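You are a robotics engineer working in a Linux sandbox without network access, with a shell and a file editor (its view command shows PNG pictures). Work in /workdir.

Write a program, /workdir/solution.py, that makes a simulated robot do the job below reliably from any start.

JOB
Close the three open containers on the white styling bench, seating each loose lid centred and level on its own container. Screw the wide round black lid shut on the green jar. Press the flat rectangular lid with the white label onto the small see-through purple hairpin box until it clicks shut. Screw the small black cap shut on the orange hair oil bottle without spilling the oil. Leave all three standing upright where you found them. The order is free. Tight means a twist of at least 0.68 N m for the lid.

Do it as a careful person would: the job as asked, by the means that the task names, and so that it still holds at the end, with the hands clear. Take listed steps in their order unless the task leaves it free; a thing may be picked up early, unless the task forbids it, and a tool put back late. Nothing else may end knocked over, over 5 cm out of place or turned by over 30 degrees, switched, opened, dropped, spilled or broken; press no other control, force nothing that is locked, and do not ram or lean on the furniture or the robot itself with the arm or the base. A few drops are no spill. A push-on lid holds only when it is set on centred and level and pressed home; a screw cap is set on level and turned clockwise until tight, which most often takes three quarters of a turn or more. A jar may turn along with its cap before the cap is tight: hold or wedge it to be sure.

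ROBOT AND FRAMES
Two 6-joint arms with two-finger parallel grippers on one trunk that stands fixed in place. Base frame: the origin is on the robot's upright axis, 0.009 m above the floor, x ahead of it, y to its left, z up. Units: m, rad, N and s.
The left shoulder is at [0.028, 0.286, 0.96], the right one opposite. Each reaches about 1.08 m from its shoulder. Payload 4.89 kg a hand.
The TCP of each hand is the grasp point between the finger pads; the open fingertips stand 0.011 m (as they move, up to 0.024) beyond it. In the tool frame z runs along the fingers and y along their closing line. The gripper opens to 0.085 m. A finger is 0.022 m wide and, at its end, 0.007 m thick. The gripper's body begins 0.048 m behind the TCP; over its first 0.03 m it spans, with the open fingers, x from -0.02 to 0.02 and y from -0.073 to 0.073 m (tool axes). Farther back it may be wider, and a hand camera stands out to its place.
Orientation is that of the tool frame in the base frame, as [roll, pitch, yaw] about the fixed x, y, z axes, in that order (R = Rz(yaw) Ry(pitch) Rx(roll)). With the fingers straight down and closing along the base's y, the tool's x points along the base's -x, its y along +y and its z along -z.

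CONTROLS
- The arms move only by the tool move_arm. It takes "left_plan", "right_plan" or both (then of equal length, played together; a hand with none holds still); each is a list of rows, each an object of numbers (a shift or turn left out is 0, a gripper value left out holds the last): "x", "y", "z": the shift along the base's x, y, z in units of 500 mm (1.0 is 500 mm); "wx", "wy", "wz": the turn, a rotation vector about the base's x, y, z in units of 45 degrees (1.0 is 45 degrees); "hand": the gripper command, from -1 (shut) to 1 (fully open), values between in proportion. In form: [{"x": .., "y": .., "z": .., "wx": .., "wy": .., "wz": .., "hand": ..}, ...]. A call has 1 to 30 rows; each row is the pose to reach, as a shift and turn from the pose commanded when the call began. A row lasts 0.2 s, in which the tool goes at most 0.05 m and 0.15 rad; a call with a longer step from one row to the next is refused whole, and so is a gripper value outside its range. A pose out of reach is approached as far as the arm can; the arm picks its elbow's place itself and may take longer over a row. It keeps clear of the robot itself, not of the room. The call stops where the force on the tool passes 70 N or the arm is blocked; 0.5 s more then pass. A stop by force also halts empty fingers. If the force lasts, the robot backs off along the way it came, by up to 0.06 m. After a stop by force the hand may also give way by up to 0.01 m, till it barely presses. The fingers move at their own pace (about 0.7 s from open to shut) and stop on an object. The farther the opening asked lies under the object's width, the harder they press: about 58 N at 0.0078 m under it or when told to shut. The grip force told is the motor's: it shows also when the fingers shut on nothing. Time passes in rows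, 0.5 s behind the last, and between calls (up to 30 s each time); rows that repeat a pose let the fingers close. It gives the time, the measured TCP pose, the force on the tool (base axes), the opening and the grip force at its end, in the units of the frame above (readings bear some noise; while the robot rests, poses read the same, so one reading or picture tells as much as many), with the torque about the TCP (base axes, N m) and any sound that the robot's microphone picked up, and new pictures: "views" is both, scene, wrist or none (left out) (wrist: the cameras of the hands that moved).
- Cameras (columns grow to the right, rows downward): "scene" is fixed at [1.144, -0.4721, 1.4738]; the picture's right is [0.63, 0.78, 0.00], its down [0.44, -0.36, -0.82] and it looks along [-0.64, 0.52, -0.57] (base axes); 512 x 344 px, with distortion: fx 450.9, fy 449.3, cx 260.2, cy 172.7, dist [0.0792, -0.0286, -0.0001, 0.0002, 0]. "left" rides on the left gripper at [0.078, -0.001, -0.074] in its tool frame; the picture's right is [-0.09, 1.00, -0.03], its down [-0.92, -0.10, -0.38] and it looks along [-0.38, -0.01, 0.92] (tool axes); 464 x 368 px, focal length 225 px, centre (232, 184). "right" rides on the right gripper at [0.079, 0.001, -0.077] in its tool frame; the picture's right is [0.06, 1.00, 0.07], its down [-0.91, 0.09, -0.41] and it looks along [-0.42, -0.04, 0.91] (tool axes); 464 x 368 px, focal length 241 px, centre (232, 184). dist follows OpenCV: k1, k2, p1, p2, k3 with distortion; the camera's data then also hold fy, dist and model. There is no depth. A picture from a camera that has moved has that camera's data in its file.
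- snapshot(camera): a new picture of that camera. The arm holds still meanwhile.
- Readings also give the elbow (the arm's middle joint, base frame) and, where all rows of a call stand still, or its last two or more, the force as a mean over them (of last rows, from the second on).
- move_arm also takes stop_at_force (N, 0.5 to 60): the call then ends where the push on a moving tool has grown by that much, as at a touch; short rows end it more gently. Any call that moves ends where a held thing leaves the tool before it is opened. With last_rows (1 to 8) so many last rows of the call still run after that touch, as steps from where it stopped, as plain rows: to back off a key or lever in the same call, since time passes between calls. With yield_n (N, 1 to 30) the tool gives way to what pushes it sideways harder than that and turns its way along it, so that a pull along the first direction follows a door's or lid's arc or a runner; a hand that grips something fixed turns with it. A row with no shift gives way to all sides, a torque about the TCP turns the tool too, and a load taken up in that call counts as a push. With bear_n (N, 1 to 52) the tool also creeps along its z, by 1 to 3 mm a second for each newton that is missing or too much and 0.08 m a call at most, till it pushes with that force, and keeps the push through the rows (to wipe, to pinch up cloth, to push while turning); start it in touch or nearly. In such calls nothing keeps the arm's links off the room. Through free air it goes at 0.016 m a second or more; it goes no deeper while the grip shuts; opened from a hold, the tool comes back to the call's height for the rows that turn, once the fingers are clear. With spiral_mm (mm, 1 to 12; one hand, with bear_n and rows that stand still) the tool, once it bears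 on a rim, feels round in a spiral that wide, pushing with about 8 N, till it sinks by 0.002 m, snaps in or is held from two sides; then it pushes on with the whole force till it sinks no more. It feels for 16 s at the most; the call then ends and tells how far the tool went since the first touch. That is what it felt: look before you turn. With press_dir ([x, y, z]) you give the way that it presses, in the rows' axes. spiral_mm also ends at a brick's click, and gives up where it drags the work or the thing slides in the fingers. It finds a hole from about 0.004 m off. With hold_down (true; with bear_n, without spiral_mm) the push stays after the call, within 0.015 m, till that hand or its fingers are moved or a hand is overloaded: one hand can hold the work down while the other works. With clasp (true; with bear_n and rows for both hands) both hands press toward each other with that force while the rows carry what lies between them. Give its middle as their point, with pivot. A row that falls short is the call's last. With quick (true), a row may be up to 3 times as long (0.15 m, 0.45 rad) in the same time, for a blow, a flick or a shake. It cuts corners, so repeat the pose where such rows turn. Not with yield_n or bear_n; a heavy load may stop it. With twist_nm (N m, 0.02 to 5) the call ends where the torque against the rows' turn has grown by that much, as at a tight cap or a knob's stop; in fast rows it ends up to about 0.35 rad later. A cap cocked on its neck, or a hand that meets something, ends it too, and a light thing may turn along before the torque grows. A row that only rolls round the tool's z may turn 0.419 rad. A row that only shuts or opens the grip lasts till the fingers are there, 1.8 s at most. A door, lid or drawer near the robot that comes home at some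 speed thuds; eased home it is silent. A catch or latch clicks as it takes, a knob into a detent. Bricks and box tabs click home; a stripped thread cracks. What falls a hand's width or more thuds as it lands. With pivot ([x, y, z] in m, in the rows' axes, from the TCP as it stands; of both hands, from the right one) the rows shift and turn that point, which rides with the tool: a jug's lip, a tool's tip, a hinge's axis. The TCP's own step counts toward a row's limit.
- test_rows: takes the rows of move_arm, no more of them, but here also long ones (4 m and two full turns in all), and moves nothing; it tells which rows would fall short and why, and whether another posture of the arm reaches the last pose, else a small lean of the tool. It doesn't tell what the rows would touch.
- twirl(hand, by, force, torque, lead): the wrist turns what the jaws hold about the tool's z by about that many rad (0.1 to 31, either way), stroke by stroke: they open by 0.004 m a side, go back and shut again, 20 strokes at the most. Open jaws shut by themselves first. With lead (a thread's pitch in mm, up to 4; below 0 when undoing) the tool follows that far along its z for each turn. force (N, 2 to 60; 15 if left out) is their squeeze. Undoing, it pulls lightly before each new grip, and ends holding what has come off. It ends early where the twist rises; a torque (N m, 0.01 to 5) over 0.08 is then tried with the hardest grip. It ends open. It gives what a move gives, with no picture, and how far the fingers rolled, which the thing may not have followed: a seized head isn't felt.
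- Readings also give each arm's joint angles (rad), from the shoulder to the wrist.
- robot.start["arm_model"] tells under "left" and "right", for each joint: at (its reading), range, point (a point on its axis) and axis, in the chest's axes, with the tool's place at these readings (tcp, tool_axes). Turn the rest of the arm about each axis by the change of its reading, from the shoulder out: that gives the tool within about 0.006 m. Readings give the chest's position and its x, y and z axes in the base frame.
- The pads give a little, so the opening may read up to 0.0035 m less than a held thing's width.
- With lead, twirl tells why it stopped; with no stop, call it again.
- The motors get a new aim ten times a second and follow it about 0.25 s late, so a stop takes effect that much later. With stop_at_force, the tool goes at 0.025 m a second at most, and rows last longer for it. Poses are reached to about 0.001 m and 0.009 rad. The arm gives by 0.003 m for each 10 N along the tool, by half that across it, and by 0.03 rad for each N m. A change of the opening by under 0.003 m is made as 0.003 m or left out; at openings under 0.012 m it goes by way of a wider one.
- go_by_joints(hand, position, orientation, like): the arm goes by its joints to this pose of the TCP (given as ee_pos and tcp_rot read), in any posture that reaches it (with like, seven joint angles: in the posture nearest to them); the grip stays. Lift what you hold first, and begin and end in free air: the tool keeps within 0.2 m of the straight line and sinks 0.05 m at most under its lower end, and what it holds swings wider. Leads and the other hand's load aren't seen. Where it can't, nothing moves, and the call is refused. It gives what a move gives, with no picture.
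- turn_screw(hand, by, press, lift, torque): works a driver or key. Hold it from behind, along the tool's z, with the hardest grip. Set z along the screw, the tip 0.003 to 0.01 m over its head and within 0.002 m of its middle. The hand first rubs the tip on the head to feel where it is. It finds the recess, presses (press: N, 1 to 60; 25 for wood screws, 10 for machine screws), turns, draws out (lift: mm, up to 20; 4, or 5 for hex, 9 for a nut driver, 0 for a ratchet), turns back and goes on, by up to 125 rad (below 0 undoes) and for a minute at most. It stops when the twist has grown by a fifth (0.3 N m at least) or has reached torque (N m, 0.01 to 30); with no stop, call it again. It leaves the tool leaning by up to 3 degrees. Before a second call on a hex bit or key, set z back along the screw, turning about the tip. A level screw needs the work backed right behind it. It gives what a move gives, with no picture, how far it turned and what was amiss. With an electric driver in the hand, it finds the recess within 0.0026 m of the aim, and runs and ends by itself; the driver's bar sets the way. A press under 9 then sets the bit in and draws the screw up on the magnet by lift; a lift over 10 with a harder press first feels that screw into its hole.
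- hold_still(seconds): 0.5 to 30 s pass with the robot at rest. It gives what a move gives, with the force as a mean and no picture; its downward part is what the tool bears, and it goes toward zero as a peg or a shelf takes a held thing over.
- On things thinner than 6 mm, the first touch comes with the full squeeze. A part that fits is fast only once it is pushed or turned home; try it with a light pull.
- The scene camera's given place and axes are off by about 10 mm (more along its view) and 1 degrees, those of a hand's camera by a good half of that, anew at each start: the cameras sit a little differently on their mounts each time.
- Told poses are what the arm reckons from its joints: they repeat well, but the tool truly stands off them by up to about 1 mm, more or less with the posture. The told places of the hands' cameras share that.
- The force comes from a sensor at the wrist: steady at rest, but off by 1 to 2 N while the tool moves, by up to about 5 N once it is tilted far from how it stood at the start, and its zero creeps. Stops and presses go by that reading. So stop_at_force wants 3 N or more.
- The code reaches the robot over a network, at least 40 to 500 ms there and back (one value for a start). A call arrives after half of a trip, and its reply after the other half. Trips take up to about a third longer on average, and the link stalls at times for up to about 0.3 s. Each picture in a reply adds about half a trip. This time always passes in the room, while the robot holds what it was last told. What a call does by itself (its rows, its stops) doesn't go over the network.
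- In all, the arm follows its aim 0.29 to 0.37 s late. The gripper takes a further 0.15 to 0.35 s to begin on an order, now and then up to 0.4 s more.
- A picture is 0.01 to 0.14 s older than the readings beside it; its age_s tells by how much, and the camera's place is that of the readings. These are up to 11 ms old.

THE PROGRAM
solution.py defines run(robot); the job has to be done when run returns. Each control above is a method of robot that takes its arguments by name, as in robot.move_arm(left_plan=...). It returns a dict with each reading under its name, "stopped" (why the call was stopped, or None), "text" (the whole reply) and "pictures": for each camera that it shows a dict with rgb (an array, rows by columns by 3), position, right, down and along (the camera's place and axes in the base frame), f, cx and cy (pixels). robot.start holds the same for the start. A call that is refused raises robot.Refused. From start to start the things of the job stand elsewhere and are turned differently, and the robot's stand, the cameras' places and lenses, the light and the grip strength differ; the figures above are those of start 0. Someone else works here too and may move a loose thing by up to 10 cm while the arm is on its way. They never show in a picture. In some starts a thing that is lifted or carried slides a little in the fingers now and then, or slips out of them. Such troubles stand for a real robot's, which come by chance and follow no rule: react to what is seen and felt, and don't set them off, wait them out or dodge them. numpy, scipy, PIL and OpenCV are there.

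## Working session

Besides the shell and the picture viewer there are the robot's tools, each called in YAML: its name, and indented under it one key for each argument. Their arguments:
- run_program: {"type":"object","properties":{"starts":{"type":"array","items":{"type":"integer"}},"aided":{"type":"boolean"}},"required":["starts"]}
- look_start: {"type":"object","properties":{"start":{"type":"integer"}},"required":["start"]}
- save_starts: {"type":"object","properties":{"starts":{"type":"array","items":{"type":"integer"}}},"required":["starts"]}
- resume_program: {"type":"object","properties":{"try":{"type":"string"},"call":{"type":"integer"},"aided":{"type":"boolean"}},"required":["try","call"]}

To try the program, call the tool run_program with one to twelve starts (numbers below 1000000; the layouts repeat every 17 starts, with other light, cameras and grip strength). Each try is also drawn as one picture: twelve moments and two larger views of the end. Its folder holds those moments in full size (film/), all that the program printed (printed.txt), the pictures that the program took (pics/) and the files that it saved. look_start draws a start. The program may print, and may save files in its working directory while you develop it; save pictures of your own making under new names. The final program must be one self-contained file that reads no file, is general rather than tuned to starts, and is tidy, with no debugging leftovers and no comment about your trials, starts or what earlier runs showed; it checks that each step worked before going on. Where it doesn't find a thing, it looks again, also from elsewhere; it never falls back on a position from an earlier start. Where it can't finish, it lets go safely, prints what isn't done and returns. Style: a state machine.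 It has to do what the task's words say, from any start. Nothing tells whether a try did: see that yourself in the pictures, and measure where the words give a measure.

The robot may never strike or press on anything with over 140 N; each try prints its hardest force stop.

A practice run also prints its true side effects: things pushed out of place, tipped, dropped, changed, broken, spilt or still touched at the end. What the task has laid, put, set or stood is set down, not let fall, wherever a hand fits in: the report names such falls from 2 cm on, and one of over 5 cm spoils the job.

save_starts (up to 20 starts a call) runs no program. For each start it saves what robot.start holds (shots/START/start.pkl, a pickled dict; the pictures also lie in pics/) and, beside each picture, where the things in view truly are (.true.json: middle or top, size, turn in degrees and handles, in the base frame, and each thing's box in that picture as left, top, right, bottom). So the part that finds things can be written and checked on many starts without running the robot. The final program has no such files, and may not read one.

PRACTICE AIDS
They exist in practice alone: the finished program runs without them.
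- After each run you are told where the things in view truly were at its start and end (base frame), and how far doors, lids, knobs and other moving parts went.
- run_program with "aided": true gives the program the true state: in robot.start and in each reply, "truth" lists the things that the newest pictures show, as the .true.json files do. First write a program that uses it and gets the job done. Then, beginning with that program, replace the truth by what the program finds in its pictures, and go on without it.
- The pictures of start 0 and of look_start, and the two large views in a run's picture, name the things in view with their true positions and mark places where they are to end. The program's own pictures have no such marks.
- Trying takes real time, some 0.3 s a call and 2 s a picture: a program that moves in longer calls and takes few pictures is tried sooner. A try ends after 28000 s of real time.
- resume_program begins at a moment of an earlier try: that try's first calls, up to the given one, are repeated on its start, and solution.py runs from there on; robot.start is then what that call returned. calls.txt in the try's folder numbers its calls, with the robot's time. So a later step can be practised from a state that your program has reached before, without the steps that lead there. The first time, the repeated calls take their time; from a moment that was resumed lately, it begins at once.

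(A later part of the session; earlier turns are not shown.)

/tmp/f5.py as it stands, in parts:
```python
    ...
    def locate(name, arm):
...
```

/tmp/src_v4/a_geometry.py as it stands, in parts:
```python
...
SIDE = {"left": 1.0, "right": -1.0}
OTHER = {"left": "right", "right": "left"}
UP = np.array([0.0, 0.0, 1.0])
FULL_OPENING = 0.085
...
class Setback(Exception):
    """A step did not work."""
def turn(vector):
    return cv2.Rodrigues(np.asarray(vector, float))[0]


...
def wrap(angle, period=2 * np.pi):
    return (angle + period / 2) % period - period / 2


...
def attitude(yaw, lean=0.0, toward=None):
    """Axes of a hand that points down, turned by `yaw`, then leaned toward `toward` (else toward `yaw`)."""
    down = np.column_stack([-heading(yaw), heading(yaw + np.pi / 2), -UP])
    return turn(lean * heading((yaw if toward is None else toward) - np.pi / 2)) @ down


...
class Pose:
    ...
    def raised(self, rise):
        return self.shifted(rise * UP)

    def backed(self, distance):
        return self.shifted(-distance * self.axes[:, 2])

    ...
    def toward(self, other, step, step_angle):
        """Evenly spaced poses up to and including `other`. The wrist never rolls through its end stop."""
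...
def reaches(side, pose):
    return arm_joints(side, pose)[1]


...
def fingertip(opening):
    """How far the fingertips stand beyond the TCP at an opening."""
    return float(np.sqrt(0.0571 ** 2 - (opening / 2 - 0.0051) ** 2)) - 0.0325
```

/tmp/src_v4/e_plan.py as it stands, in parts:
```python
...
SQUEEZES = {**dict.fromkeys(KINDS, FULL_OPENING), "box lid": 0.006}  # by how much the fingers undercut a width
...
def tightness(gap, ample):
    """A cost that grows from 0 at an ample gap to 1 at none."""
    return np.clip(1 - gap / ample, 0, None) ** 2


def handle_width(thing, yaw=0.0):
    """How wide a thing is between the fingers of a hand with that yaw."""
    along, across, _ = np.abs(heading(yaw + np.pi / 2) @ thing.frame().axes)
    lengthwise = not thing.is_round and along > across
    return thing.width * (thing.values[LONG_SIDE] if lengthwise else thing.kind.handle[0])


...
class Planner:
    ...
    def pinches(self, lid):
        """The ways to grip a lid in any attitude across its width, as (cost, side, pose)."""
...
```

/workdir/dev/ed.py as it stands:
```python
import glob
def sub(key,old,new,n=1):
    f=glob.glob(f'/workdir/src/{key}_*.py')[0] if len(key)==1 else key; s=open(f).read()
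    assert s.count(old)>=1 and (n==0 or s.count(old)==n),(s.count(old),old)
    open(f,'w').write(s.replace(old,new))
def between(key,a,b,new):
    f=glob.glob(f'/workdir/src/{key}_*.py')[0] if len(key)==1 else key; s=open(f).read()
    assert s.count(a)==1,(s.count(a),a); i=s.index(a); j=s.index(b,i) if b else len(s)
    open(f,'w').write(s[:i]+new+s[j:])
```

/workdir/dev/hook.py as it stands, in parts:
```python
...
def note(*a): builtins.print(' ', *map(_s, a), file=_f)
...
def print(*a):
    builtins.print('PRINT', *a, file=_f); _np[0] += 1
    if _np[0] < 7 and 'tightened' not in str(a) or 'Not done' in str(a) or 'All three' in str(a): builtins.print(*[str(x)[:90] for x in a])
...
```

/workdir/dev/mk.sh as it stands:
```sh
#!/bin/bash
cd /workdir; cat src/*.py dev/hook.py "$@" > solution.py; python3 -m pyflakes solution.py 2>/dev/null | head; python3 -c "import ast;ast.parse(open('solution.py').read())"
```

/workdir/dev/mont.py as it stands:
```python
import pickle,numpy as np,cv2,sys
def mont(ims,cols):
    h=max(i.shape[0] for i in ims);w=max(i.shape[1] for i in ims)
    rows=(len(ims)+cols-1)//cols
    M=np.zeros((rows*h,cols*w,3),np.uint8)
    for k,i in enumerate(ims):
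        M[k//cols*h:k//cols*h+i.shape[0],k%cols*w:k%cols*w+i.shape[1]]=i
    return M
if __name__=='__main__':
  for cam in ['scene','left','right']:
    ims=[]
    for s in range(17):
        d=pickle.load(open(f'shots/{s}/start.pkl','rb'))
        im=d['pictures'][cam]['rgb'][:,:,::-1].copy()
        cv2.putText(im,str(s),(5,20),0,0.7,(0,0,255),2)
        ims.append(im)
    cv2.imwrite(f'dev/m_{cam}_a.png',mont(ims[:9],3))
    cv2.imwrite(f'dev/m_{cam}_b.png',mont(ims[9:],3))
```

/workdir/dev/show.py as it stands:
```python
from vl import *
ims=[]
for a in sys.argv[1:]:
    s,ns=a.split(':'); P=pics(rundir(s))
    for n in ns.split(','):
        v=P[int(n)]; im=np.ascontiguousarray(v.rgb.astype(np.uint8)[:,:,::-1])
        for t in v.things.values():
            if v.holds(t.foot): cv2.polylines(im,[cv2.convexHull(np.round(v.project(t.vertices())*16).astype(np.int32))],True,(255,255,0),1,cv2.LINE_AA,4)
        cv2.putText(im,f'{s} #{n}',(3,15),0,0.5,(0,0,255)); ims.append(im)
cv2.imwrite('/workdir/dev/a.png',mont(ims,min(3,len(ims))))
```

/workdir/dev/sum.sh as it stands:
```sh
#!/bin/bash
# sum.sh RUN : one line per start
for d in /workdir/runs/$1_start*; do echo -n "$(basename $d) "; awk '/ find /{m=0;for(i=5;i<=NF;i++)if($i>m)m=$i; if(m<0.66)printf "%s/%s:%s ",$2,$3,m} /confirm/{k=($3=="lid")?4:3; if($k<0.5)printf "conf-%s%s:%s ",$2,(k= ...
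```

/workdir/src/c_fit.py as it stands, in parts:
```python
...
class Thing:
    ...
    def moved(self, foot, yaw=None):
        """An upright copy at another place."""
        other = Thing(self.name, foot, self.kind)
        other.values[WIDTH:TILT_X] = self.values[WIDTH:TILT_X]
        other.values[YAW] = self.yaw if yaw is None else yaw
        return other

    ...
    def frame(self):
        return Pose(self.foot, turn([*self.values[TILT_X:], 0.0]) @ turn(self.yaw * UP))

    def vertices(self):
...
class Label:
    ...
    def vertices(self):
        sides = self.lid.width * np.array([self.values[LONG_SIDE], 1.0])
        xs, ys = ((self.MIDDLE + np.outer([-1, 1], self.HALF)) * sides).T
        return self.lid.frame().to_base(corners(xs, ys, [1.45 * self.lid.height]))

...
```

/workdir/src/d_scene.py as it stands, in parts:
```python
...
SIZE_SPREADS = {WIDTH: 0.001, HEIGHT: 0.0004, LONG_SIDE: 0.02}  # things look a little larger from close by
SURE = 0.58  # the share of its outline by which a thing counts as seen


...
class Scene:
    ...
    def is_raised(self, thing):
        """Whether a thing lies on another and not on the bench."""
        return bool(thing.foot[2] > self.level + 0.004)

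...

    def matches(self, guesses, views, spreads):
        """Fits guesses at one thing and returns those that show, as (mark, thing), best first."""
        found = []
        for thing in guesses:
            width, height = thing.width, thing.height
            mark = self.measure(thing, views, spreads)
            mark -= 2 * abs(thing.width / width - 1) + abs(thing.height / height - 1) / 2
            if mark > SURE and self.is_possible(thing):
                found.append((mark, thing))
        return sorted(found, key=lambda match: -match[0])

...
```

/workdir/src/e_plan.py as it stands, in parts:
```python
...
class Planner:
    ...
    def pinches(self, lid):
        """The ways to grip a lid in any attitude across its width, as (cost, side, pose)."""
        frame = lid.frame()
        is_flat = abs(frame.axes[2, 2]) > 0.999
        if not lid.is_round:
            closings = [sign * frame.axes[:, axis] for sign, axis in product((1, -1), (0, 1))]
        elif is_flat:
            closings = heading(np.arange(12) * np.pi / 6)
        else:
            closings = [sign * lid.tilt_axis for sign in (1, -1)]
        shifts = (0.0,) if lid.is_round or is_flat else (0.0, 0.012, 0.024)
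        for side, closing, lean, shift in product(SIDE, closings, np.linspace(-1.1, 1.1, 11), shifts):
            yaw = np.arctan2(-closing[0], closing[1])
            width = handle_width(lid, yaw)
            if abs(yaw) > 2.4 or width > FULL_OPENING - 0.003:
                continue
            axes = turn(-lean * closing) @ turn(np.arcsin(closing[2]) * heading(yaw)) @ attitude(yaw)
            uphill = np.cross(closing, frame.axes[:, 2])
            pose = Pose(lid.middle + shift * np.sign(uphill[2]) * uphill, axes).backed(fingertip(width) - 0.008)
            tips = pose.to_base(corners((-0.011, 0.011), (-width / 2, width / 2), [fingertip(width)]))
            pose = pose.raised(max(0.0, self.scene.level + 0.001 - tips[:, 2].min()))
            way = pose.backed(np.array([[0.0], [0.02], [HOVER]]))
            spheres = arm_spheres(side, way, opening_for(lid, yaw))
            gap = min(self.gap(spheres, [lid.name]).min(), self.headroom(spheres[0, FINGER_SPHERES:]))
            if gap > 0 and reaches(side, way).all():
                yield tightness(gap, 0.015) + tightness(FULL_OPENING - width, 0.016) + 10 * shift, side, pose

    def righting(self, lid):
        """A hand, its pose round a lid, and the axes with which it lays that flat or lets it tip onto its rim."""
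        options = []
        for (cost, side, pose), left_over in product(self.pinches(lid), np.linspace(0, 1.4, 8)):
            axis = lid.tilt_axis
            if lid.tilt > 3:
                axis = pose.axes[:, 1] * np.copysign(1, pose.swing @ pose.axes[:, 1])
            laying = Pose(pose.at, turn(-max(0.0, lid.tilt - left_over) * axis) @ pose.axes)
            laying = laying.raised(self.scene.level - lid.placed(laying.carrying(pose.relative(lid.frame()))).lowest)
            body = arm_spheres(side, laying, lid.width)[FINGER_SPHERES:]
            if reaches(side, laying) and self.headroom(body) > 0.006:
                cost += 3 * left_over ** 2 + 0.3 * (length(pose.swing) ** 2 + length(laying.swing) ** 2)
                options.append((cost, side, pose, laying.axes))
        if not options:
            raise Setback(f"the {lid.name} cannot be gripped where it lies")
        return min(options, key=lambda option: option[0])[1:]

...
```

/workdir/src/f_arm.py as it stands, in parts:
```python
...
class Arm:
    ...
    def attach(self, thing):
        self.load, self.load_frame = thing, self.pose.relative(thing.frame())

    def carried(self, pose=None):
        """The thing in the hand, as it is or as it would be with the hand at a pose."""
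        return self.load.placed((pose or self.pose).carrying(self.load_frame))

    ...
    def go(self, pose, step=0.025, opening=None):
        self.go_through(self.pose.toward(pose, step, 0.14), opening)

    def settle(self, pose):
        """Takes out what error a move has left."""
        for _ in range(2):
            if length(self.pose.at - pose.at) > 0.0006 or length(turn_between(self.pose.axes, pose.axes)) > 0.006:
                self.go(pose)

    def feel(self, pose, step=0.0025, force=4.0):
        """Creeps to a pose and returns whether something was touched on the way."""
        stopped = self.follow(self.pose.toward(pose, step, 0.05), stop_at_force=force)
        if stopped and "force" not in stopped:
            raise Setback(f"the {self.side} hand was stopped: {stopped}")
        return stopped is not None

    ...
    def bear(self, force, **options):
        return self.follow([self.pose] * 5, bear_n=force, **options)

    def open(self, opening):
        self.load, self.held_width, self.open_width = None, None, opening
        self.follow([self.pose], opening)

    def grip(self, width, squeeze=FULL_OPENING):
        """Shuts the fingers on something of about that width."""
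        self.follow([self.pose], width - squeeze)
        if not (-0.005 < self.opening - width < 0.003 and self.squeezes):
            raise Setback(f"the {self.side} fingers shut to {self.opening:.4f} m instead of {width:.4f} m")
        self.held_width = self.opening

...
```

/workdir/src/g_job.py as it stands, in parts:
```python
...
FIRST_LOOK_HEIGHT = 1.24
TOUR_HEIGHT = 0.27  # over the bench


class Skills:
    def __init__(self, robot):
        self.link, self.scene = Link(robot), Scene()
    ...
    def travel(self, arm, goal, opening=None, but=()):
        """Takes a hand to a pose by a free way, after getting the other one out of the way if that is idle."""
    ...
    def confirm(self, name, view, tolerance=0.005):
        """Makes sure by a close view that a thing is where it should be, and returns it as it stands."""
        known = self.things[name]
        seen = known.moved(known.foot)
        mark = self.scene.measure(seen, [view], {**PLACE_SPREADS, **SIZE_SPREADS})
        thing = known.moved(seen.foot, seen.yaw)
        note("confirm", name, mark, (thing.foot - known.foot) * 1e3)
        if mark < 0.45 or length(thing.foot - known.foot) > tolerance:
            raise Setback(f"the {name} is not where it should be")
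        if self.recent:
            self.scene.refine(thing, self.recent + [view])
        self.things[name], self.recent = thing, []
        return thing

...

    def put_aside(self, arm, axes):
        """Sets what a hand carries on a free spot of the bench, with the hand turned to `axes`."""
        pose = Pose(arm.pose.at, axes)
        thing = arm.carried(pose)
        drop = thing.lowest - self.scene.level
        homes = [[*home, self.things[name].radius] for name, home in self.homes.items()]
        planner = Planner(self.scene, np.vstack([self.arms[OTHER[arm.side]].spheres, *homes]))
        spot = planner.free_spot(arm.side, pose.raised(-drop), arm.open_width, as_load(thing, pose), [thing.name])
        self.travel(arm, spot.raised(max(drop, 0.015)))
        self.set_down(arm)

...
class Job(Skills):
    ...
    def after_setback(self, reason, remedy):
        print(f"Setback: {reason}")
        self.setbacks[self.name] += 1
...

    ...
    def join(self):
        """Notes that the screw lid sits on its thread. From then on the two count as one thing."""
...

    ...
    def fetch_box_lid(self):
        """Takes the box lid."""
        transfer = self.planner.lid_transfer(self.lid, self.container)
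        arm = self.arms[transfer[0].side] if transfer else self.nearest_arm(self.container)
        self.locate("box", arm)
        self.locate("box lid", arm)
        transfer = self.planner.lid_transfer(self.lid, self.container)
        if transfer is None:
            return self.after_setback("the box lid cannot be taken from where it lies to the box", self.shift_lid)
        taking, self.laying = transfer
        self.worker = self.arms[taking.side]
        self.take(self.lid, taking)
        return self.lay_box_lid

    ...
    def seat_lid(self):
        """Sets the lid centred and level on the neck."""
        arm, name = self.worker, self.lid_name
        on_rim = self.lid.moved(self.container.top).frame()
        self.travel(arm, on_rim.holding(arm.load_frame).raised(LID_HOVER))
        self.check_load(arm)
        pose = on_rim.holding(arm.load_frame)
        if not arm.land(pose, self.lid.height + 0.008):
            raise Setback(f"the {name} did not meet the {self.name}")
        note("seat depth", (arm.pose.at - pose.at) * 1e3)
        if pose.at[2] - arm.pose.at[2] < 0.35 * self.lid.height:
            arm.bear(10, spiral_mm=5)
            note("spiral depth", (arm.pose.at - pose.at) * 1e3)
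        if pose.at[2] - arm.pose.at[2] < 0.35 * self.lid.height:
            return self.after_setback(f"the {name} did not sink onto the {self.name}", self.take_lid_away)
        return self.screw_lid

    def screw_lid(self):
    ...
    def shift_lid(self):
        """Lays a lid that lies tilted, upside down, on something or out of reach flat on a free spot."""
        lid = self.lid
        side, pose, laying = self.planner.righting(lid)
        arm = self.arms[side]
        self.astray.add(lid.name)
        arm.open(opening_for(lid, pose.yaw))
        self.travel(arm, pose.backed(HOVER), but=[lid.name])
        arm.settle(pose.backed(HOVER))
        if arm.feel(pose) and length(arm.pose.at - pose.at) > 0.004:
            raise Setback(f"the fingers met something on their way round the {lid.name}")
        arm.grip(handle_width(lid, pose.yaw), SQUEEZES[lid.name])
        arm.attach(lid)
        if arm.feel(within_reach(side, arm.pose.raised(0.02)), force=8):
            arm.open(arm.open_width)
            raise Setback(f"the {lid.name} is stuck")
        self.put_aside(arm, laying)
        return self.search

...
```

```bash
cd /workdir && dev/sum.sh 029; grep -n "INJECT\|Setback\|found\|depth\|STATE shift\|jar lid\[" runs/029_start22/out.txt | sed 's/TRUE.*jar lid\[/jar lid[/' | cut -c1-130 | head -70; echo; grep -n "INJECT\|Setback\|found\|depth\|STATE shift\|jar lid\[\|load" runs/029_start29/out.txt | sed 's/TRUE.*jar lid\[/jar lid[/' | cut -c1-130 | head -40
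```

```text
029_start20 r4.6 T1.30 bottle/2:0.54 bottle/2:0.54 bottle/2:0.63 r4.7 T0.91 press 4 setbacks 5
029_start22 SPIRAL SPIRAL SPIRAL SPIRAL r5.0 T1.13 bottle/2:0.65 press 1 setbacks 15
029_start26 r7.3 T1.43 r6.9 T0.93 press 1 setbacks 0
029_start28 box/2:0.51 box/2:0.51 box/2:0.59 SPIRAL r4.3 T1.28 SPIRAL r4.4 T0.99 press 1 setbacks 1
029_start29 conf-boxlid:0.00 NB-box conf-jar:0.04 conf-jarlid:0.00 SPIRAL r4.3 T1.28 conf-jar:0.00 conf-bottle:0.00 conf-cap:0.05 NB-cap r4.6 T0.95 conf-bottle:0.20 press 4 setbacks 9
029_start31 conf-boxlid:0.00 conf-jar:0.02 conf-jarlid:0.00 NB-jar r4.7 T1.37 conf-jar:0.00 conf-bottle:0.06 conf-cap:0.00 NB-cap r4.6 T0.99 conf-bottle:0.05 press 1 setbacks 7
4:#2 look l jar lid[770 -80 693-706 y-57 t0]
83:  INJECT drop box lid 9 of 10 78.81
86:PRINT Setback: injected drop of box lid
102:  found box lid (832.2 -313.6 729.3) -41.15 0.00
134:  lay depth (0.6 -0.3 3.4)
144:  press depth (-0.0 -0.1 1.5)
208:  INJECT drop jar lid 5 of 7 81.57
211:PRINT Setback: injected drop of jar lid
224:#168 look r jar lid[806 -92 693-706 y-29 t180]
231:  found jar lid (805.4 -92.2 699.0) -0.00 0.00
270:#203 look r jar lid[805 -92 693-706 y-29 t180]
274:#205 look r jar lid[747 -169 762-775 y-29 t180]
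278:  seat depth (-0.3 -0.4 1.7)
280:  spiral depth (-2.2 -4.6 1.4)
281:PRINT Setback: the jar lid did not sink onto the jar
292:  STATE shift_lid jar
306:#228 look r jar lid[902 -143 693-706 y-20 t180]
313:  found jar lid (901.4 -142.8 699.0) 0.00 0.00
357:#266 look r jar lid[747 -170 761-775 y-20 t180]
362:  seat depth (-0.5 0.2 1.5)
364:  spiral depth (-2.5 -4.8 1.5)
365:PRINT Setback: the jar lid did not sink onto the jar
376:  STATE shift_lid jar
392:#292 look r jar lid[916 -158 688-736 y-53 t157]
399:  found jar lid (916.1 -157.6 711.2) 0.00 23.52
401:  STATE shift_lid jar
414:#310 look r jar lid[933 -238 693-706 y-51 t180]
421:  found jar lid (933.2 -237.5 699.0) 0.00 0.00
478:#360 look r jar lid[933 -237 693-706 y-51 t180]
482:#362 look r jar lid[747 -168 762-775 y-51 t180]
487:  seat depth (0.4 0.2 1.4)
489:  spiral depth (5.2 -2.7 1.4)
490:PRINT Setback: the jar lid did not sink onto the jar
505:#377 look r jar lid[931 -243 693-706 y-50 t180]
593:  INJECT drop cap 9 of 11 139.01
596:PRINT Setback: injected drop of cap
616:  found cap (771.3 57.6 701.3) 0.01 0.00
669:  seat depth (-0.5 -0.5 -0.4)
671:  spiral depth (-1.4 -5.5 -0.6)
672:PRINT Setback: the cap did not sink onto the bottle
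685:  STATE shift_lid bottle
708:  found cap (751.3 -131.0 706.5) 0.00 88.88
710:  STATE shift_lid bottle
730:  found cap (738.9 -135.8 701.3) 0.00 0.00
781:  seat depth (0.1 0.4 -12.2)
837:  STATE shift_lid jar
838:PRINT Setback: the jar lid cannot be gripped where it lies
842:  STATE shift_lid jar
843:PRINT Setback: the jar lid cannot be gripped where it lies
847:  STATE shift_lid jar
848:PRINT Setback: the jar lid cannot be gripped where it lies
852:  STATE shift_lid jar
853:PRINT Setback: the jar lid cannot be gripped where it lies
857:  STATE shift_lid jar
858:PRINT Setback: the jar lid cannot be gripped where it lies
862:  STATE shift_lid jar
863:PRINT Setback: the jar lid cannot be gripped where it lies
867:  STATE shift_lid jar
868:PRINT Setback: the jar lid cannot be gripped where it lies
872:  STATE shift_lid jar
873:PRINT Setback: the jar lid cannot be gripped where it lies

4:#2 look l jar lid[723 35 704-717 y-49 t0]
66:  INJECT shift box (-16.7 29.0 0.0)
72:  INJECT shift box lid (-16.7 61.3 0.0)
77:PRINT Setback: the box lid is not where it should be
110:PRINT Setback: the right hand was stopped: stopped in row 12 (right hand): the held thing left the tool; the commanded pose is
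125:  found box lid (756.7 -185.7 706.0) 5.52 0.00
151:  load box lid 0.37 0.34 (-0.1 -0.0 0.2) 0.67
157:  lay depth (0.2 0.4 2.7)
168:  press depth (-0.5 0.2 0.7)
183:  INJECT shift jar (-15.6 21.2 0.0)
188:PRINT Setback: the jar is not where it should be
212:  load jar 0.83 0.89 (0.2 0.2 -0.3) 0.47
242:  INJECT shift jar lid (29.9 -0.8 0.0)
247:PRINT Setback: the jar lid is not where it should be
295:#214 look r jar lid[722 36 704-717 y-49 t0]
299:#216 look r jar lid[715 -114 786-800 y-49 t0]
300:  load jar lid 0.05 0.74 (-0.0 0.2 -11.3) 0.28
303:  seat depth (0.2 0.3 -3.1)
305:  spiral depth (-0.3 -0.8 -3.4)
306:PRINT Setback: the jar lid did not sink onto the jar
320:#229 look r jar lid[752 6 704-717 y-52 t0]
360:#259 look r jar lid[715 -113 775-788 y-52 t0]
361:  load jar lid 0.77 0.77 (0.1 0.1 0.3) 0.20
364:  seat depth (-0.1 0.4 -7.2)
385:#276 look r jar lid[715 -113 741-754 y37 t0]
389:  INJECT shift jar (37.8 86.5 0.0)
394:PRINT Setback: the jar is not where it should be
421:#300 look r jar lid[835 -112 746-759 y37 t0]
422:  load jar 0.78 0.90 (0.0 -0.4 0.1) 0.96
429:#305 look r jar lid[835 -111 741-754 y37 t0]
441:  INJECT shift bottle (55.7 72.1 0.0)
446:PRINT Setback: the bottle is not where it should be
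477:  load bottle 0.89 0.89 (0.0 -0.1 -0.5) 0.25
506:  INJECT shift cap (20.3 2.9 0.0)
511:PRINT Setback: the cap is not where it should be
568:  load cap 0.73 0.76 (-0.4 0.2 0.4) 0.52
571:  seat depth (-0.3 0.1 -11.3)
597:  INJECT shift bottle (25.7 -22.3 0.0)
602:PRINT Setback: the bottle is not where it should be
626:  load bottle 0.68 0.71 (-0.1 -0.5 -2.6) 0.38
```

```bash
cd /workdir && sed -n '292,306p;376,392p' runs/029_start22/out.txt | cut -c1-150; cd dev; python3 show.py 22:228,292,377
```

```text
  STATE shift_lid jar
#216 move_ r n1  t=532 p(540.0 -480.0 962.7) yaw0 l0.1 F(0.3 0.8 -0.2) Tz-0.01 w85.1 g0
#217 move_ l n30  t=539 p(544.9 451.0 960.8) yaw0 l4.0 F(-0.4 0.2 -0.2) Tz0.01 w84.7 g0
#218 move_ l n2  t=540 p(539.7 479.0 963.2) yaw0 l0.4 F(0.1 0.0 0.1) Tz0.02 w84.7 g0
#219 move_ r n24  t=546 p(903.7 -219.9 749.2) yaw-90 l37.7 F(0.7 -1.2 -1.2) Tz-0.05 w85.1 g0
#220 move_ r n18 stop_at_force=4.0 t=551 p(904.8 -248.0 714.3) yaw-90 l38.0 F(0.0 -0.6 -0.7) Tz0.00 w85.1 g0
#221 move_ r n1  t=553 p(904.8 -247.9 714.6) yaw-90 l37.9 F(-0.2 -0.4 -0.6) Tz0.01 w68.8 g61
#222 move_ r n9 stop_at_force=8 t=556 p(904.3 -247.9 734.3) yaw-90 l37.9 F(0.6 -0.8 -1.6) Tz-0.06 w68.8 g62
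#223 move_ r n16  t=560 p(923.9 -207.8 744.7) yaw-90 l62.1 F(-1.8 3.6 4.8) Tz-0.27 w68.8 g61
#224 move_ r n24 stop_at_force=4.0 t=564 p(924.3 -207.7 730.6) yaw-90 l62.1 F(-1.4 3.9 6.2) Tz-0.27 w68.8 g62 stopped in row 13 (right hand): the forc
#225 move_ r n1  t=565 p(924.3 -207.7 730.6) yaw-90 l62.1 F(-1.8 3.7 5.6) Tz-0.28 w85.1 g0
#226 move_ r n5  t=567 p(924.3 -207.6 775.7) yaw-90 l62.1 F(-2.2 4.2 4.3) Tz-0.35 w85.1 g0
  STATE search jar
#227 move_ r n17  t=572 p(924.0 -197.0 908.7) yaw-77 l0.3 F(-0.4 0.6 0.4) Tz0.00 w85.1 g0
#228 look r TRUE jar lid[902 -143 693-706 y-20 t180]
  STATE shift_lid jar
#278 move_ r n1  t=720 p(540.0 -479.7 962.6) yaw0 l0.3 F(0.5 1.0 0.6) Tz-0.01 w85.1 g0
#279 move_ l n30  t=728 p(544.4 452.1 960.4) yaw0 l3.9 F(0.2 -0.3 0.3) Tz0.02 w84.7 g0
#280 move_ l n2  t=729 p(539.2 480.3 963.0) yaw0 l0.1 F(-0.1 0.0 -0.2) Tz0.02 w85.1 g0
#281 move_ r n24  t=735 p(903.5 -220.9 750.6) yaw-90 l37.9 F(-0.5 -0.6 -1.1) Tz0.04 w85.1 g0
#282 move_ r n2  t=736 p(903.7 -221.3 749.0) yaw-90 l37.8 F(-0.1 -1.0 -0.9) Tz0.02 w85.1 g0
#283 move_ r n2  t=738 p(903.7 -221.3 749.2) yaw-90 l37.5 F(0.0 -0.4 -1.4) Tz0.01 w85.1 g0
#284 move_ r n18 stop_at_force=4.0 t=742 p(903.3 -248.3 714.1) yaw-90 l38.0 F(1.1 -0.2 -1.0) Tz-0.11 w85.1 g0
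#285 move_ r n1  t=745 p(903.2 -247.9 714.3) yaw-90 l38.0 F(1.1 -0.2 -0.9) Tz-0.11 w68.4 g62
#286 move_ r n9 stop_at_force=8 t=748 p(903.2 -248.1 733.8) yaw-90 l38.0 F(0.4 -0.8 -1.9) Tz-0.07 w68.4 g62
#287 move_ r n16  t=752 p(922.7 -208.3 745.6) yaw-90 l61.9 F(-2.4 3.4 5.4) Tz-0.36 w68.4 g62
#288 move_ r n24 stop_at_force=4.0 t=755 p(923.1 -208.2 735.4) yaw-90 l61.9 F(-1.6 3.5 6.3) Tz-0.28 w68.4 g62 stopped in row 11 (right hand): the forc
#289 move_ r n1  t=756 p(923.0 -208.2 735.4) yaw-90 l61.9 F(-1.7 3.5 5.7) Tz-0.25 w84.7 g0
#290 move_ r n5  t=758 p(923.0 -208.2 780.3) yaw-90 l61.9 F(-1.5 3.5 4.7) Tz-0.25 w84.7 g0
  STATE search jar
#291 move_ r n17  t=763 p(922.8 -197.8 908.6) yaw-103 l0.3 F(0.2 0.4 0.3) Tz-0.02 w84.7 g0
#292 look r TRUE jar lid[916 -158 688-736 y-53 t157]
```

View /workdir/dev/a.png

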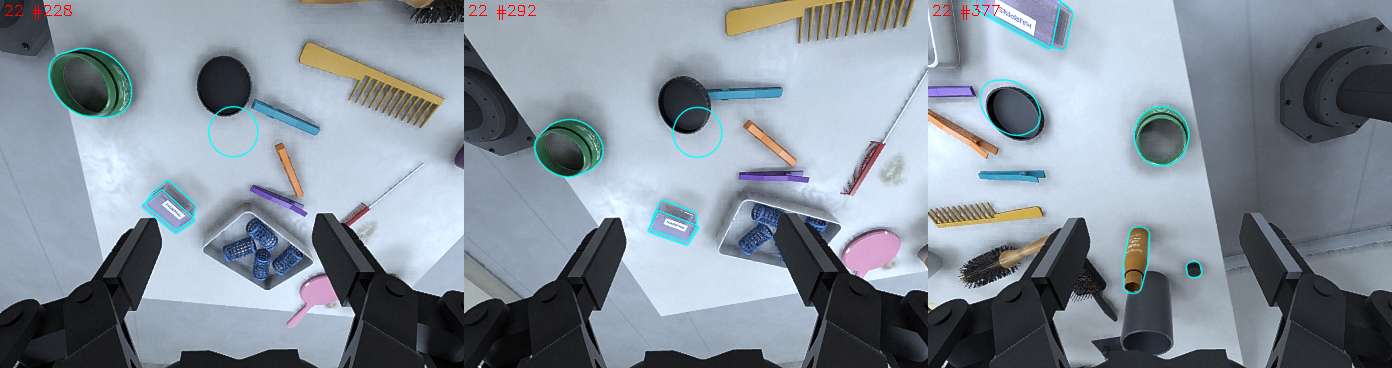

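```bash
cd /workdir && cat > /tmp/r5.py <<'EOF'
import sys; sys.path.insert(0,'/workdir/dev')
from ed import *
sub('e','''        """A hand, its pose round a lid, and the axes with which it lays that flat or lets it tip onto its rim."""
        options = []
        for (cost, side, pose), left_over in product(self.pinches(lid), np.linspace(0, 1.4, 8)):
''','''        """A hand, its pose round a lid, and the axes with which it sets that down.

        The lid is then flat or near enough to tip flat; failing that, it stands on its side for a second go.
        """
        options, tipping = [], np.arctan2(lid.width / 2, lid.height + 0.002)
        for (cost, side, pose), left_over in product(self.pinches(lid), [*np.linspace(0, tipping, 7), 1.54]):
''')
sub('d','''SURE = 0.58  # the share of its outline by which a thing counts as seen
''','''SURE, LIKELY = 0.58, 0.45  # the share of its outline by which a thing counts as seen: anywhere, where it is expected
''')
sub('d','def matches(self, guesses, views, spreads):','def matches(self, guesses, views, spreads, least=SURE):')
sub('d','if mark > SURE and self.is_possible','if mark > least and self.is_possible')
sub('d','''views, spreads)
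        return found[0][1] if found else None''','''views, spreads)
        found = found or self.matches([model.moved(model.foot)], views, spreads, LIKELY)
        return found[0][1] if found else None''')
sub('g','if mark < 0.45 or','if mark < LIKELY or')
sub('g','''        self.locate("box", arm)
''','''        if not self.scene.is_raised(self.lid):
            self.locate("box", arm)
''')
between('g','''        if pose.at[2] - arm.pose.at[2] < 0.35 * self.lid.height:
            arm.bear''','        return self.screw_lid\n','''        seated = pose.at[2] - 0.35 * self.lid.height
        if arm.pose.at[2] > seated:
            arm.bear(10, spiral_mm=5)
            note("spiral depth", (arm.pose.at - pose.at) * 1e3)
        if arm.pose.at[2] > seated:
            remedy = self.take_lid_away if arm.pose.at[2] > pose.at[2] - 0.002 else self.recover
            return self.after_setback(f"the {name} did not sink onto the {self.name}", remedy)
''')
EOF
python3 /tmp/r5.py; dev/mk.sh dev/inj.py /tmp/f5.py; grep -n -B3 -A1 "neighbour" runs/029_start29/out.txt runs/029_start31/out.txt | cut -c17-170 | grep -v move_ | head -40; grep -n -B6 "find bottle 2 False" runs/029_start20/out.txt | cut -c1-120
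```

```text
/out.txt-88-#69 look r
/out.txt-89-  find box 2 True 0.33 0.50 0.88 0.26 0.44
/out.txt-90-  find box_lid 2 True 0.00 0.94
/out.txt:91:  neighbour box lid (16.6 -61.5 0.0)

/out.txt-526-#373 look l
/out.txt-527-  find bottle 2 True 0.91 0.95
/out.txt-528-  find cap 2 True 0.12 0.92 0.18 0.36 0.47 0.45
/out.txt:529:  neighbour cap (-20.1 -2.9 0.0)
/out.txt-530-  STATE hold_container bottle

/out.txt-228-#168 look r
/out.txt-229-  find jar 2 True 0.87 0.84
/out.txt-230-  find jar_lid 2 True 0.00 0.94 0.29 0.01
/out.txt:231:  neighbour jar lid (-70.9 -27.2 0.0)
/out.txt-232-  STATE hold_container jar

/out.txt-435-#311 look l
/out.txt-436-  find bottle 2 True 0.87 0.84
/out.txt-437-  find cap 2 True 0.00 0.95 0.68 0.00 0.16 0.00
/out.txt:438:  neighbour cap (-48.5 82.8 0.0)
/out.txt-439-  STATE hold_container bottle
455-#335 move_ r n1  t=819 p(749.5 -93.5 835.2) yaw-4 l90.1 F(0.1 0.0 -2.0) Tz-0.10 w39.6 g57
456-  STATE fetch_lid bottle
457-#336 move_ l n21  t=824 p(736.1 -83.8 1004.5) yaw-77 l11.6 F(0.7 -0.1 0.6) Tz-0.03 w85.2 g0
458-#337 look l TRUE bottle[751 -95 790-916 y3 t0] cap[751 -95 903-923 y-129 t0]
459-#338 move_ l n26  t=831 p(749.7 -94.0 1004.4) yaw103 l0.1 F(-0.2 -0.1 0.0) Tz0.00 w85.2 g0
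460-#339 look l
461:  find bottle 2 False 0.54 0.28 0.52 0.07 0.10 0.14
462:  find bottle 2 False 0.54 0.28 0.52 0.07 0.10 0.14
```

```bash
cd /workdir && echo "DEV_ONLY=['jar']" > /tmp/j.py && dev/mk.sh /tmp/j.py
```

```text
(no output)
```

resume_program:
  try: "029_start22"
  call: 625
  aided: true

```text
start 22: the program ran to its end; ended at 4449 s after 954 calls; force stops 0; side effects: none; picture: runs/030_start22/film.png
truly, at the start (base frame, m): hair clay jar middle [0.863, -0.138, 0.716], turned 94.0 degrees; hairpin box middle [0.846, -0.332, 0.71], turned 139.0 degrees; hair oil bottle middle [0.833, 0.007, 0.748], turned 1.0 degrees; hairpin box lid middle [0.751, -0.21, 0.696], turned -58.0 degrees; brush pot middle [0.856, 0.16, 0.751], turned 112.0 degrees; lid middle [0.75, 0.124, 0.702], turned -69.0 degrees; hairpin middle [0.84, -0.34, 0.697], turned 142.0 degrees; hairpin middle [0.846, -0.332, 0.697], turned 138.0 degrees; lid middle [0.77, -0.08, 0.699], turned -57.0 degrees; teal straightener arm middle [0.97, 0.499, 0.735], turned to -6.0 degrees (shut -6.0, open 0.0)
truly, at the end (base frame, m): hair clay jar middle [0.865, -0.138, 0.716], turned 93.0 degrees; hairpin box middle [0.848, -0.331, 0.71], turned 138.0 degrees; hair oil bottle middle [0.832, 0.006, 0.748], turned -17.0 degrees; hairpin box lid middle [0.848, -0.331, 0.731], turned -43.0 degrees; hairpin middle [0.847, -0.331, 0.697], turned 137.0 degrees
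truly, parts that move: teal straightener arm turns from -6 (shut) to 0 (open) degrees: -6 at the start, -6 to -6 on the way, -6 at the end; teal straightener switch turns from -10 (shut) to 10 (open) degrees: -10 at the start, -10 to -10 on the way, -10 at the end; curling tong switch turns from -10 (shut) to 10 (open) degrees: -10 at the start, -10 to -10 on the way, -10 at the end; curling tong lever turns from 0 (shut) to 22 (open) degrees: -0 at the start, -0 to -0 on the way, -0 at the end; brush drawer slides from 0 (shut) to 354 (open) mm: 0 at the start, 0 to 0 on the way, 0 at the end; red dryer heat switch turns from -10 (shut) to 10 (open) degrees: -10 at the start, -10 to -10 on the way, -10 at the end; teal clip jaw turns from 0 (shut) to 32 (open) degrees: -0 at the start, -0 to -0 on the way, -0 at the end; purple clip jaw turns from 0 (shut) to 32 (open) degrees: -0 at the start, -0 to -0 on the way, -0 at the end
Setback: the jar lid did not sink onto the jar
Setback: the jar lid did not sink onto the jar
Setback: the jar lid did not sink onto the jar
Setback: the jar lid did not sink onto the jar
Setback: the jar lid did not sink onto the jar
Setback: the jar lid did not sink onto the jar
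Not done: the cap was not found; the box lid was not found; the box is not closed; the jar
```

```bash
cd /workdir && grep -n -A16 "STATE shift_lid" runs/030_start22/out.txt | grep "STATE shift\|stop_at_force=[48]\|look.*TRUE\|Setback" | grep -v "=4.0.*w85" | cut -c1-125 | head -50
```

```text
298:  STATE shift_lid jar
304-#243 move_ r n18 stop_at_force=4.0 t=2326 p(921.8 -240.5 713.6) yaw-90 l25.0 F(1.0 -1.2 0.4) Tz-0.07 w84.7 g0
306-#245 move_ r n9 stop_at_force=8 t=2332 p(922.2 -240.2 733.6) yaw-90 l25.0 F(1.1 -0.3 -1.2) Tz-0.10 w68.8 g62
308-#247 move_ r n24 stop_at_force=4.0 t=2339 p(922.7 -240.5 732.2) yaw-90 l65.9 F(-2.0 3.4 7.3) Tz-0.31 w68.8 g62 stopped in
313-#251 look r TRUE jar lid[924 -228 679-776 y0 t90]
322:  STATE shift_lid jar
329-#264 move_ r n9 stop_at_force=8 t=2382 p(923.5 -235.7 753.0) yaw-90 l50.5 F(-2.3 2.3 3.0) Tz-0.31 w68.8 g62
331-#266 move_ r n30 stop_at_force=4.0 t=2392 p(923.5 -255.2 714.9) yaw-90 l28.5 F(0.8 -0.9 1.5) Tz-0.03 w68.8 g63 stopped in
336-#270 look r TRUE jar lid[923 -257 693-706 y-51 t180]
408:  STATE shift_lid jar
417-#328 move_ r n9 stop_at_force=8 t=2578 p(922.2 -238.5 733.4) yaw-90 l25.7 F(0.2 -0.8 -0.6) Tz-0.03 w68.8 g62
419-#330 move_ r n24 stop_at_force=4.0 t=2586 p(922.5 -239.1 730.0) yaw-90 l65.9 F(-2.9 3.9 8.1) Tz-0.41 w68.8 g62 stopped in
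424-#334 look r TRUE jar lid[920 -188 693-706 y-50 t180]
494:  STATE shift_lid jar
501-#390 move_ r n9 stop_at_force=8 t=2768 p(910.1 -256.1 733.6) yaw-90 l37.7 F(0.8 -1.0 -1.9) Tz-0.10 w68.8 g62
503-#392 move_ r n24 stop_at_force=4.0 t=2776 p(930.4 -216.2 732.5) yaw-90 l53.7 F(-1.0 3.4 6.0) Tz-0.12 w68.8 g62 stopped in
508-#396 look r TRUE jar lid[907 -166 693-706 y-68 t180]
577:  STATE shift_lid jar
584-#451 move_ r n9 stop_at_force=8 t=2957 p(931.8 -257.8 733.5) yaw-90 l25.3 F(0.5 -0.5 -1.6) Tz-0.05 w68.1 g61
586-#453 move_ r n24 stop_at_force=4.0 t=2965 p(771.5 -377.5 731.4) yaw-90 l66.5 F(-2.8 4.1 5.4) Tz-0.43 w68.1 g61 stopped in
591-#457 look r TRUE box lid[847 -331 728-734 y-42 t0] jar lid[764 -326 693-706 y-98 t180]
659:  STATE shift_lid jar
668-#513 move_ r n9 stop_at_force=8 t=3149 p(930.4 -258.6 733.7) yaw-90 l25.0 F(0.7 -0.6 -2.2) Tz-0.08 w68.4 g62
670-#515 move_ r n24 stop_at_force=4.0 t=3157 p(770.6 -378.4 731.1) yaw-90 l66.3 F(-1.8 4.1 6.0) Tz-0.25 w68.4 g62 stopped in
675-#519 look r TRUE box[848 -331 693-727 y138 t0] box lid[848 -331 728-734 y-43 t0] jar lid[770 -334 693-706 y-132 t180]
747:  STATE shift_lid jar
756-#579 move_ r n9 stop_at_force=8 t=3347 p(931.1 -256.2 733.6) yaw-90 l25.5 F(0.8 -0.5 -2.6) Tz-0.08 w68.8 g62
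758-#581 move_ r n24 stop_at_force=4.0 t=3355 p(771.7 -376.8 731.2) yaw-90 l66.8 F(-2.4 3.6 5.6) Tz-0.40 w68.8 g62 stopped in
763-#585 look r TRUE jar lid[770 -323 693-706 y-130 t180]
834:  STATE shift_lid jar
841-#642 move_ r n9 stop_at_force=8 t=3539 p(923.6 -239.8 733.7) yaw-90 l25.5 F(0.7 -0.4 -1.1) Tz-0.07 w68.8 g62
843-#644 move_ r n24 stop_at_force=4.0 t=3546 p(923.8 -240.0 731.8) yaw-90 l66.3 F(-2.3 4.1 6.0) Tz-0.36 w68.8 g62 stopped in
848-#648 look r TRUE jar lid[923 -190 693-706 y-131 t180]
916:  STATE shift_lid jar
923-#702 move_ r n9 stop_at_force=8 t=3727 p(911.0 -257.5 733.4) yaw-90 l37.9 F(0.6 -0.2 -3.5) Tz-0.08 w68.8 g62
925-#704 move_ r n24 stop_at_force=4.0 t=3735 p(931.3 -217.8 731.3) yaw-90 l54.0 F(-0.9 3.4 4.4) Tz-0.18 w68.8 g62 stopped in
930-#708 look r TRUE jar lid[925 -181 689-732 y-145 t160]
939:  STATE shift_lid jar
945-#720 move_ r n9 stop_at_force=8 t=3776 p(924.7 -182.0 737.6) yaw-115 l12.8 F(0.3 2.1 0.3) Tz-0.07 w67.7 g62
947-#722 move_ r n30 stop_at_force=4.0 t=3784 p(904.9 -242.3 711.7) yaw-115 l5.8 F(0.5 0.2 -0.2) Tz0.00 w67.7 g62 stopped in 
952-#726 look r TRUE jar lid[904 -243 693-706 y-143 t180]
1026:  STATE shift_lid jar
1035-#786 move_ r n9 stop_at_force=8 t=3971 p(925.2 -240.5 733.4) yaw-90 l25.0 F(1.3 -0.4 -1.7) Tz-0.11 w67.7 g62
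1037-#788 move_ r n24 stop_at_force=4.0 t=3978 p(924.5 -240.5 733.4) yaw-90 l66.5 F(-1.8 4.3 5.7) Tz-0.28 w67.7 g62 stopped i
1042-#792 look r TRUE jar[747 -140 693-739 y93 t0] jar lid[928 -186 693-706 y-147 t180]
1114:  STATE shift_lid jar
1123-#852 move_ r n9 stop_at_force=8 t=4167 p(904.9 -259.6 732.8) yaw-90 l37.8 F(0.0 -1.3 -2.1) Tz-0.03 w68.1 g60
1125-#854 move_ r n24 stop_at_force=4.0 t=4175 p(925.3 -219.3 726.9) yaw-90 l54.0 F(-2.0 3.0 4.7) Tz-0.30 w68.1 g61 stopped i
1130-#858 look r TRUE jar lid[928 -180 688-733 y-168 t160]
1139:  STATE shift_lid jar
```

```bash
cd /workdir && cat > /tmp/r6.py <<'EOF'
import sys; sys.path.insert(0,'/workdir/dev')
from ed import *
between('e','''        """A hand, its pose round a lid, and the axes with which it sets''','            laying = laying.raised(','''        """A hand, its pose round a lid, and the axes with which it lays that flat or lets it tip flat."""
        options, slant = [], wrap(lid.tilt, np.pi)
        tipping = np.arctan2(lid.width / 2, lid.height + 0.002)
        for (cost, side, pose), left_over in product(self.pinches(lid), np.linspace(0, tipping, 7)):
            angle = np.clip(slant, -left_over, left_over) - slant
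            laying = Pose(pose.at, turn(angle * lid.tilt_axis) @ pose.axes)
''')
sub('e','''            if gap > 0 and reaches(side, way).all():
                yield tightness(gap, 0.015) + tightness(FULL_OPENING - width, 0.016) + 10 * shift, side, pose
''','''            if gap > 0 and reaches(side, way).all():
                # The other hand takes an upside-down lid over crosswise and needs the play more.
                play = FULL_OPENING - handle_width(lid, yaw + lid.is_upside_down * np.pi / 2)
                yield tightness(gap, 0.015) + tightness(play, 0.016) + 10 * shift, side, pose
''')
sub('g','''TOUR_HEIGHT = 0.27  # over the bench
''','''TOUR_HEIGHT = 0.27  # over the bench
# Where, over the bench, and how the hands face each other crosswise to pass a lid.
MEETING_POINT = np.array([0.69, 0.12, 0.3])
MEETING_AXES = {"right": attitude(1.2, np.pi / 2), "left": attitude(1.2 - np.pi / 2, -np.pi / 2, 1.2)}
''')
sub('g','''    def put_aside(self, arm, axes):''','''    def hand_over(self, giver):
        """Passes a lid to the other hand, which takes it from the opposite side, and returns that hand."""
        taker = self.arms[OTHER[giver.side]]
        meeting = {arm: Pose(MEETING_POINT + self.scene.level * UP, MEETING_AXES[arm.side]) for arm in (giver, taker)}
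        hanging = {arm: Pose(pose.backed(0.2).at, attitude(0.0)) for arm, pose in meeting.items()}
        self.travel(giver, hanging[giver])
        try:
            giver.go(meeting[giver])
            lid, axes = giver.carried(), meeting[taker].axes
            width = np.ptp(lid.vertices() @ axes[:, 1])
            pose = Pose(lid.middle, axes).backed(fingertip(width) - lid.height / 2 - 0.002)
            taker.go(pose.backed(0.08), opening=width + 0.014)
            taker.settle(pose.backed(lid.height + 0.01))
            if taker.feel(pose):
                raise Setback(f"the fingers met something on their way round the {lid.name}")
            taker.grip(width, SQUEEZES[lid.name])
            taker.attach(lid)
            giver.open(FULL_OPENING)
        finally:
            for arm in sorted(meeting, key=lambda arm: bool(arm.load)):
                if not arm.load:
                    arm.open(FULL_OPENING)
                arm.go(arm.pose.backed(0.06))
                arm.go(hanging[arm])
        return taker

    def put_aside(self, arm, axes):''')
sub('g','''            taker.go(pose.backed(0.08), opening=width + 0.014)
''','''            taker.open(min(width + 0.014, FULL_OPENING))
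            taker.go(pose.backed(0.08))
''')
sub('g','''            giver.open(FULL_OPENING)
        finally''','''            giver.load = None
        finally''')
sub('g','''        self.put_aside(arm, laying)
''','''        if lid.frame().axes[:, 2] @ pose.axes[:, 2] > 0.99 and lid.tilt > 2:
            arm, laying = self.hand_over(arm), attitude(0.0)
        self.put_aside(arm, laying)
''')
EOF
python3 /tmp/r6.py; dev/mk.sh /tmp/j.py; cd dev; cat > h11.py <<'EOF'
from vl import *
MEETING_POINT = np.array([0.69, 0.12, 0.3])
MEETING_AXES = {"right": attitude(1.2, np.pi / 2), "left": attitude(1.2 - np.pi / 2, -np.pi / 2, 1.2)}
print(np.round(MEETING_AXES['right'].T@MEETING_AXES['left'],2))
for lev in (0.67,0.8,0.94):
    for s in SIDE:
        m=Pose(MEETING_POINT+lev*UP,MEETING_AXES[s]); h=Pose(m.backed(.2).at,attitude(0.)); pk=Pose(np.array([.54,.48*SIDE[s],lev+.27]),attitude(0.))
        f=lambda a,b:''.join('.X'[not reaches(s,p)] for p in a.toward(b,.025,.14))
        print(lev,s,f(h,m),f(pk,m.backed(.11)),f(m.backed(.11),m),f(m.backed(.09),h))
EOF
python3 h11.py
```

```text
[[ 0.  1. -0.]
 [ 1. -0.  0.]
 [-0. -0. -1.]]
0.67 left .............. .............. ..... ..............
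0.67 right .................... ..................... ..... ....................
0.8 left .............. .............. ..... ..............
0.8 right .................... ..................... ..... ....................
0.94 left .............. ............XX XXXX. XXXXXXXXXX....
0.94 right .................... ..................... ..... ....................
```

```bash
cd /workdir && sed -i 's/np.array(\[0.69, 0.12, 0.3\])/np.array([0.65, 0.12, 0.28])/' src/g_job.py dev/h11.py && sed -i 's/ > 0.99 and lid.tilt > 2:/ > 0.99:/' src/g_job.py && dev/mk.sh /tmp/j.py && cd dev && python3 h11.py | tail -3
```

```text
0.8 right .................... ..................... ..... ....................
0.94 left .............. .............. ..... ..............
0.94 right .................... ..................... ..... ....................
```

resume_program:
  try: "029_start22"
  call: 625
  aided: true

```text
start 22: the program ran to its end; ended at 2681 s after 364 calls; force stops 0; side effects: none; picture: runs/031_start22/film.png
truly, at the start (base frame, m): hair clay jar middle [0.863, -0.138, 0.716], turned 94.0 degrees; hairpin box middle [0.846, -0.332, 0.71], turned 139.0 degrees; hair oil bottle middle [0.833, 0.007, 0.748], turned 1.0 degrees; hairpin box lid middle [0.751, -0.21, 0.696], turned -58.0 degrees; brush pot middle [0.856, 0.16, 0.751], turned 112.0 degrees; lid middle [0.75, 0.124, 0.702], turned -69.0 degrees; hairpin middle [0.84, -0.34, 0.697], turned 142.0 degrees; hairpin middle [0.846, -0.332, 0.697], turned 138.0 degrees; lid middle [0.77, -0.08, 0.699], turned -57.0 degrees; teal straightener arm middle [0.97, 0.499, 0.735], turned to -6.0 degrees (shut -6.0, open 0.0)
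truly, at the end (base frame, m): hair clay jar middle [0.865, -0.139, 0.716], turned 91.0 degrees; hairpin box middle [0.847, -0.331, 0.71], turned 139.0 degrees; hair oil bottle middle [0.832, 0.006, 0.748], turned -17.0 degrees; hairpin box lid middle [0.847, -0.331, 0.731], turned -41.0 degrees; hairpin middle [0.84, -0.339, 0.697], turned 142.0 degrees; hairpin middle [0.847, -0.332, 0.697], turned 138.0 degrees; hairpin middle [0.853, -0.324, 0.697], turned 134.0 degrees
truly, parts that move: teal straightener arm turns from -6 (shut) to 0 (open) degrees: -6 at the start, -6 to -6 on the way, -6 at the end; teal straightener switch turns from -10 (shut) to 10 (open) degrees: -10 at the start, -10 to -10 on the way, -10 at the end; curling tong switch turns from -10 (shut) to 10 (open) degrees: -10 at the start, -10 to -10 on the way, -10 at the end; curling tong lever turns from 0 (shut) to 22 (open) degrees: -0 at the start, -0 to -0 on the way, -0 at the end; brush drawer slides from 0 (shut) to 354 (open) mm: 0 at the start, 0 to 0 on the way, 0 at the end; red dryer heat switch turns from -10 (shut) to 10 (open) degrees: -10 at the start, -10 to -10 on the way, -10 at the end; red dryer power switch turns from -10 (shut) to 10 (open) degrees: -10 at the start, -10 to -10 on the way, -10 at the end; teal clip jaw turns from 0 (shut) to 32 (open) degrees: -0 at the start, -0 to -0 on the way, -0 at the end
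Setback: the jar lid did not sink onto the jar
Setback: the jar lid did not sink onto the jar
Not done: the cap was not found; the box lid was not found; the box is not closed; the bot
```

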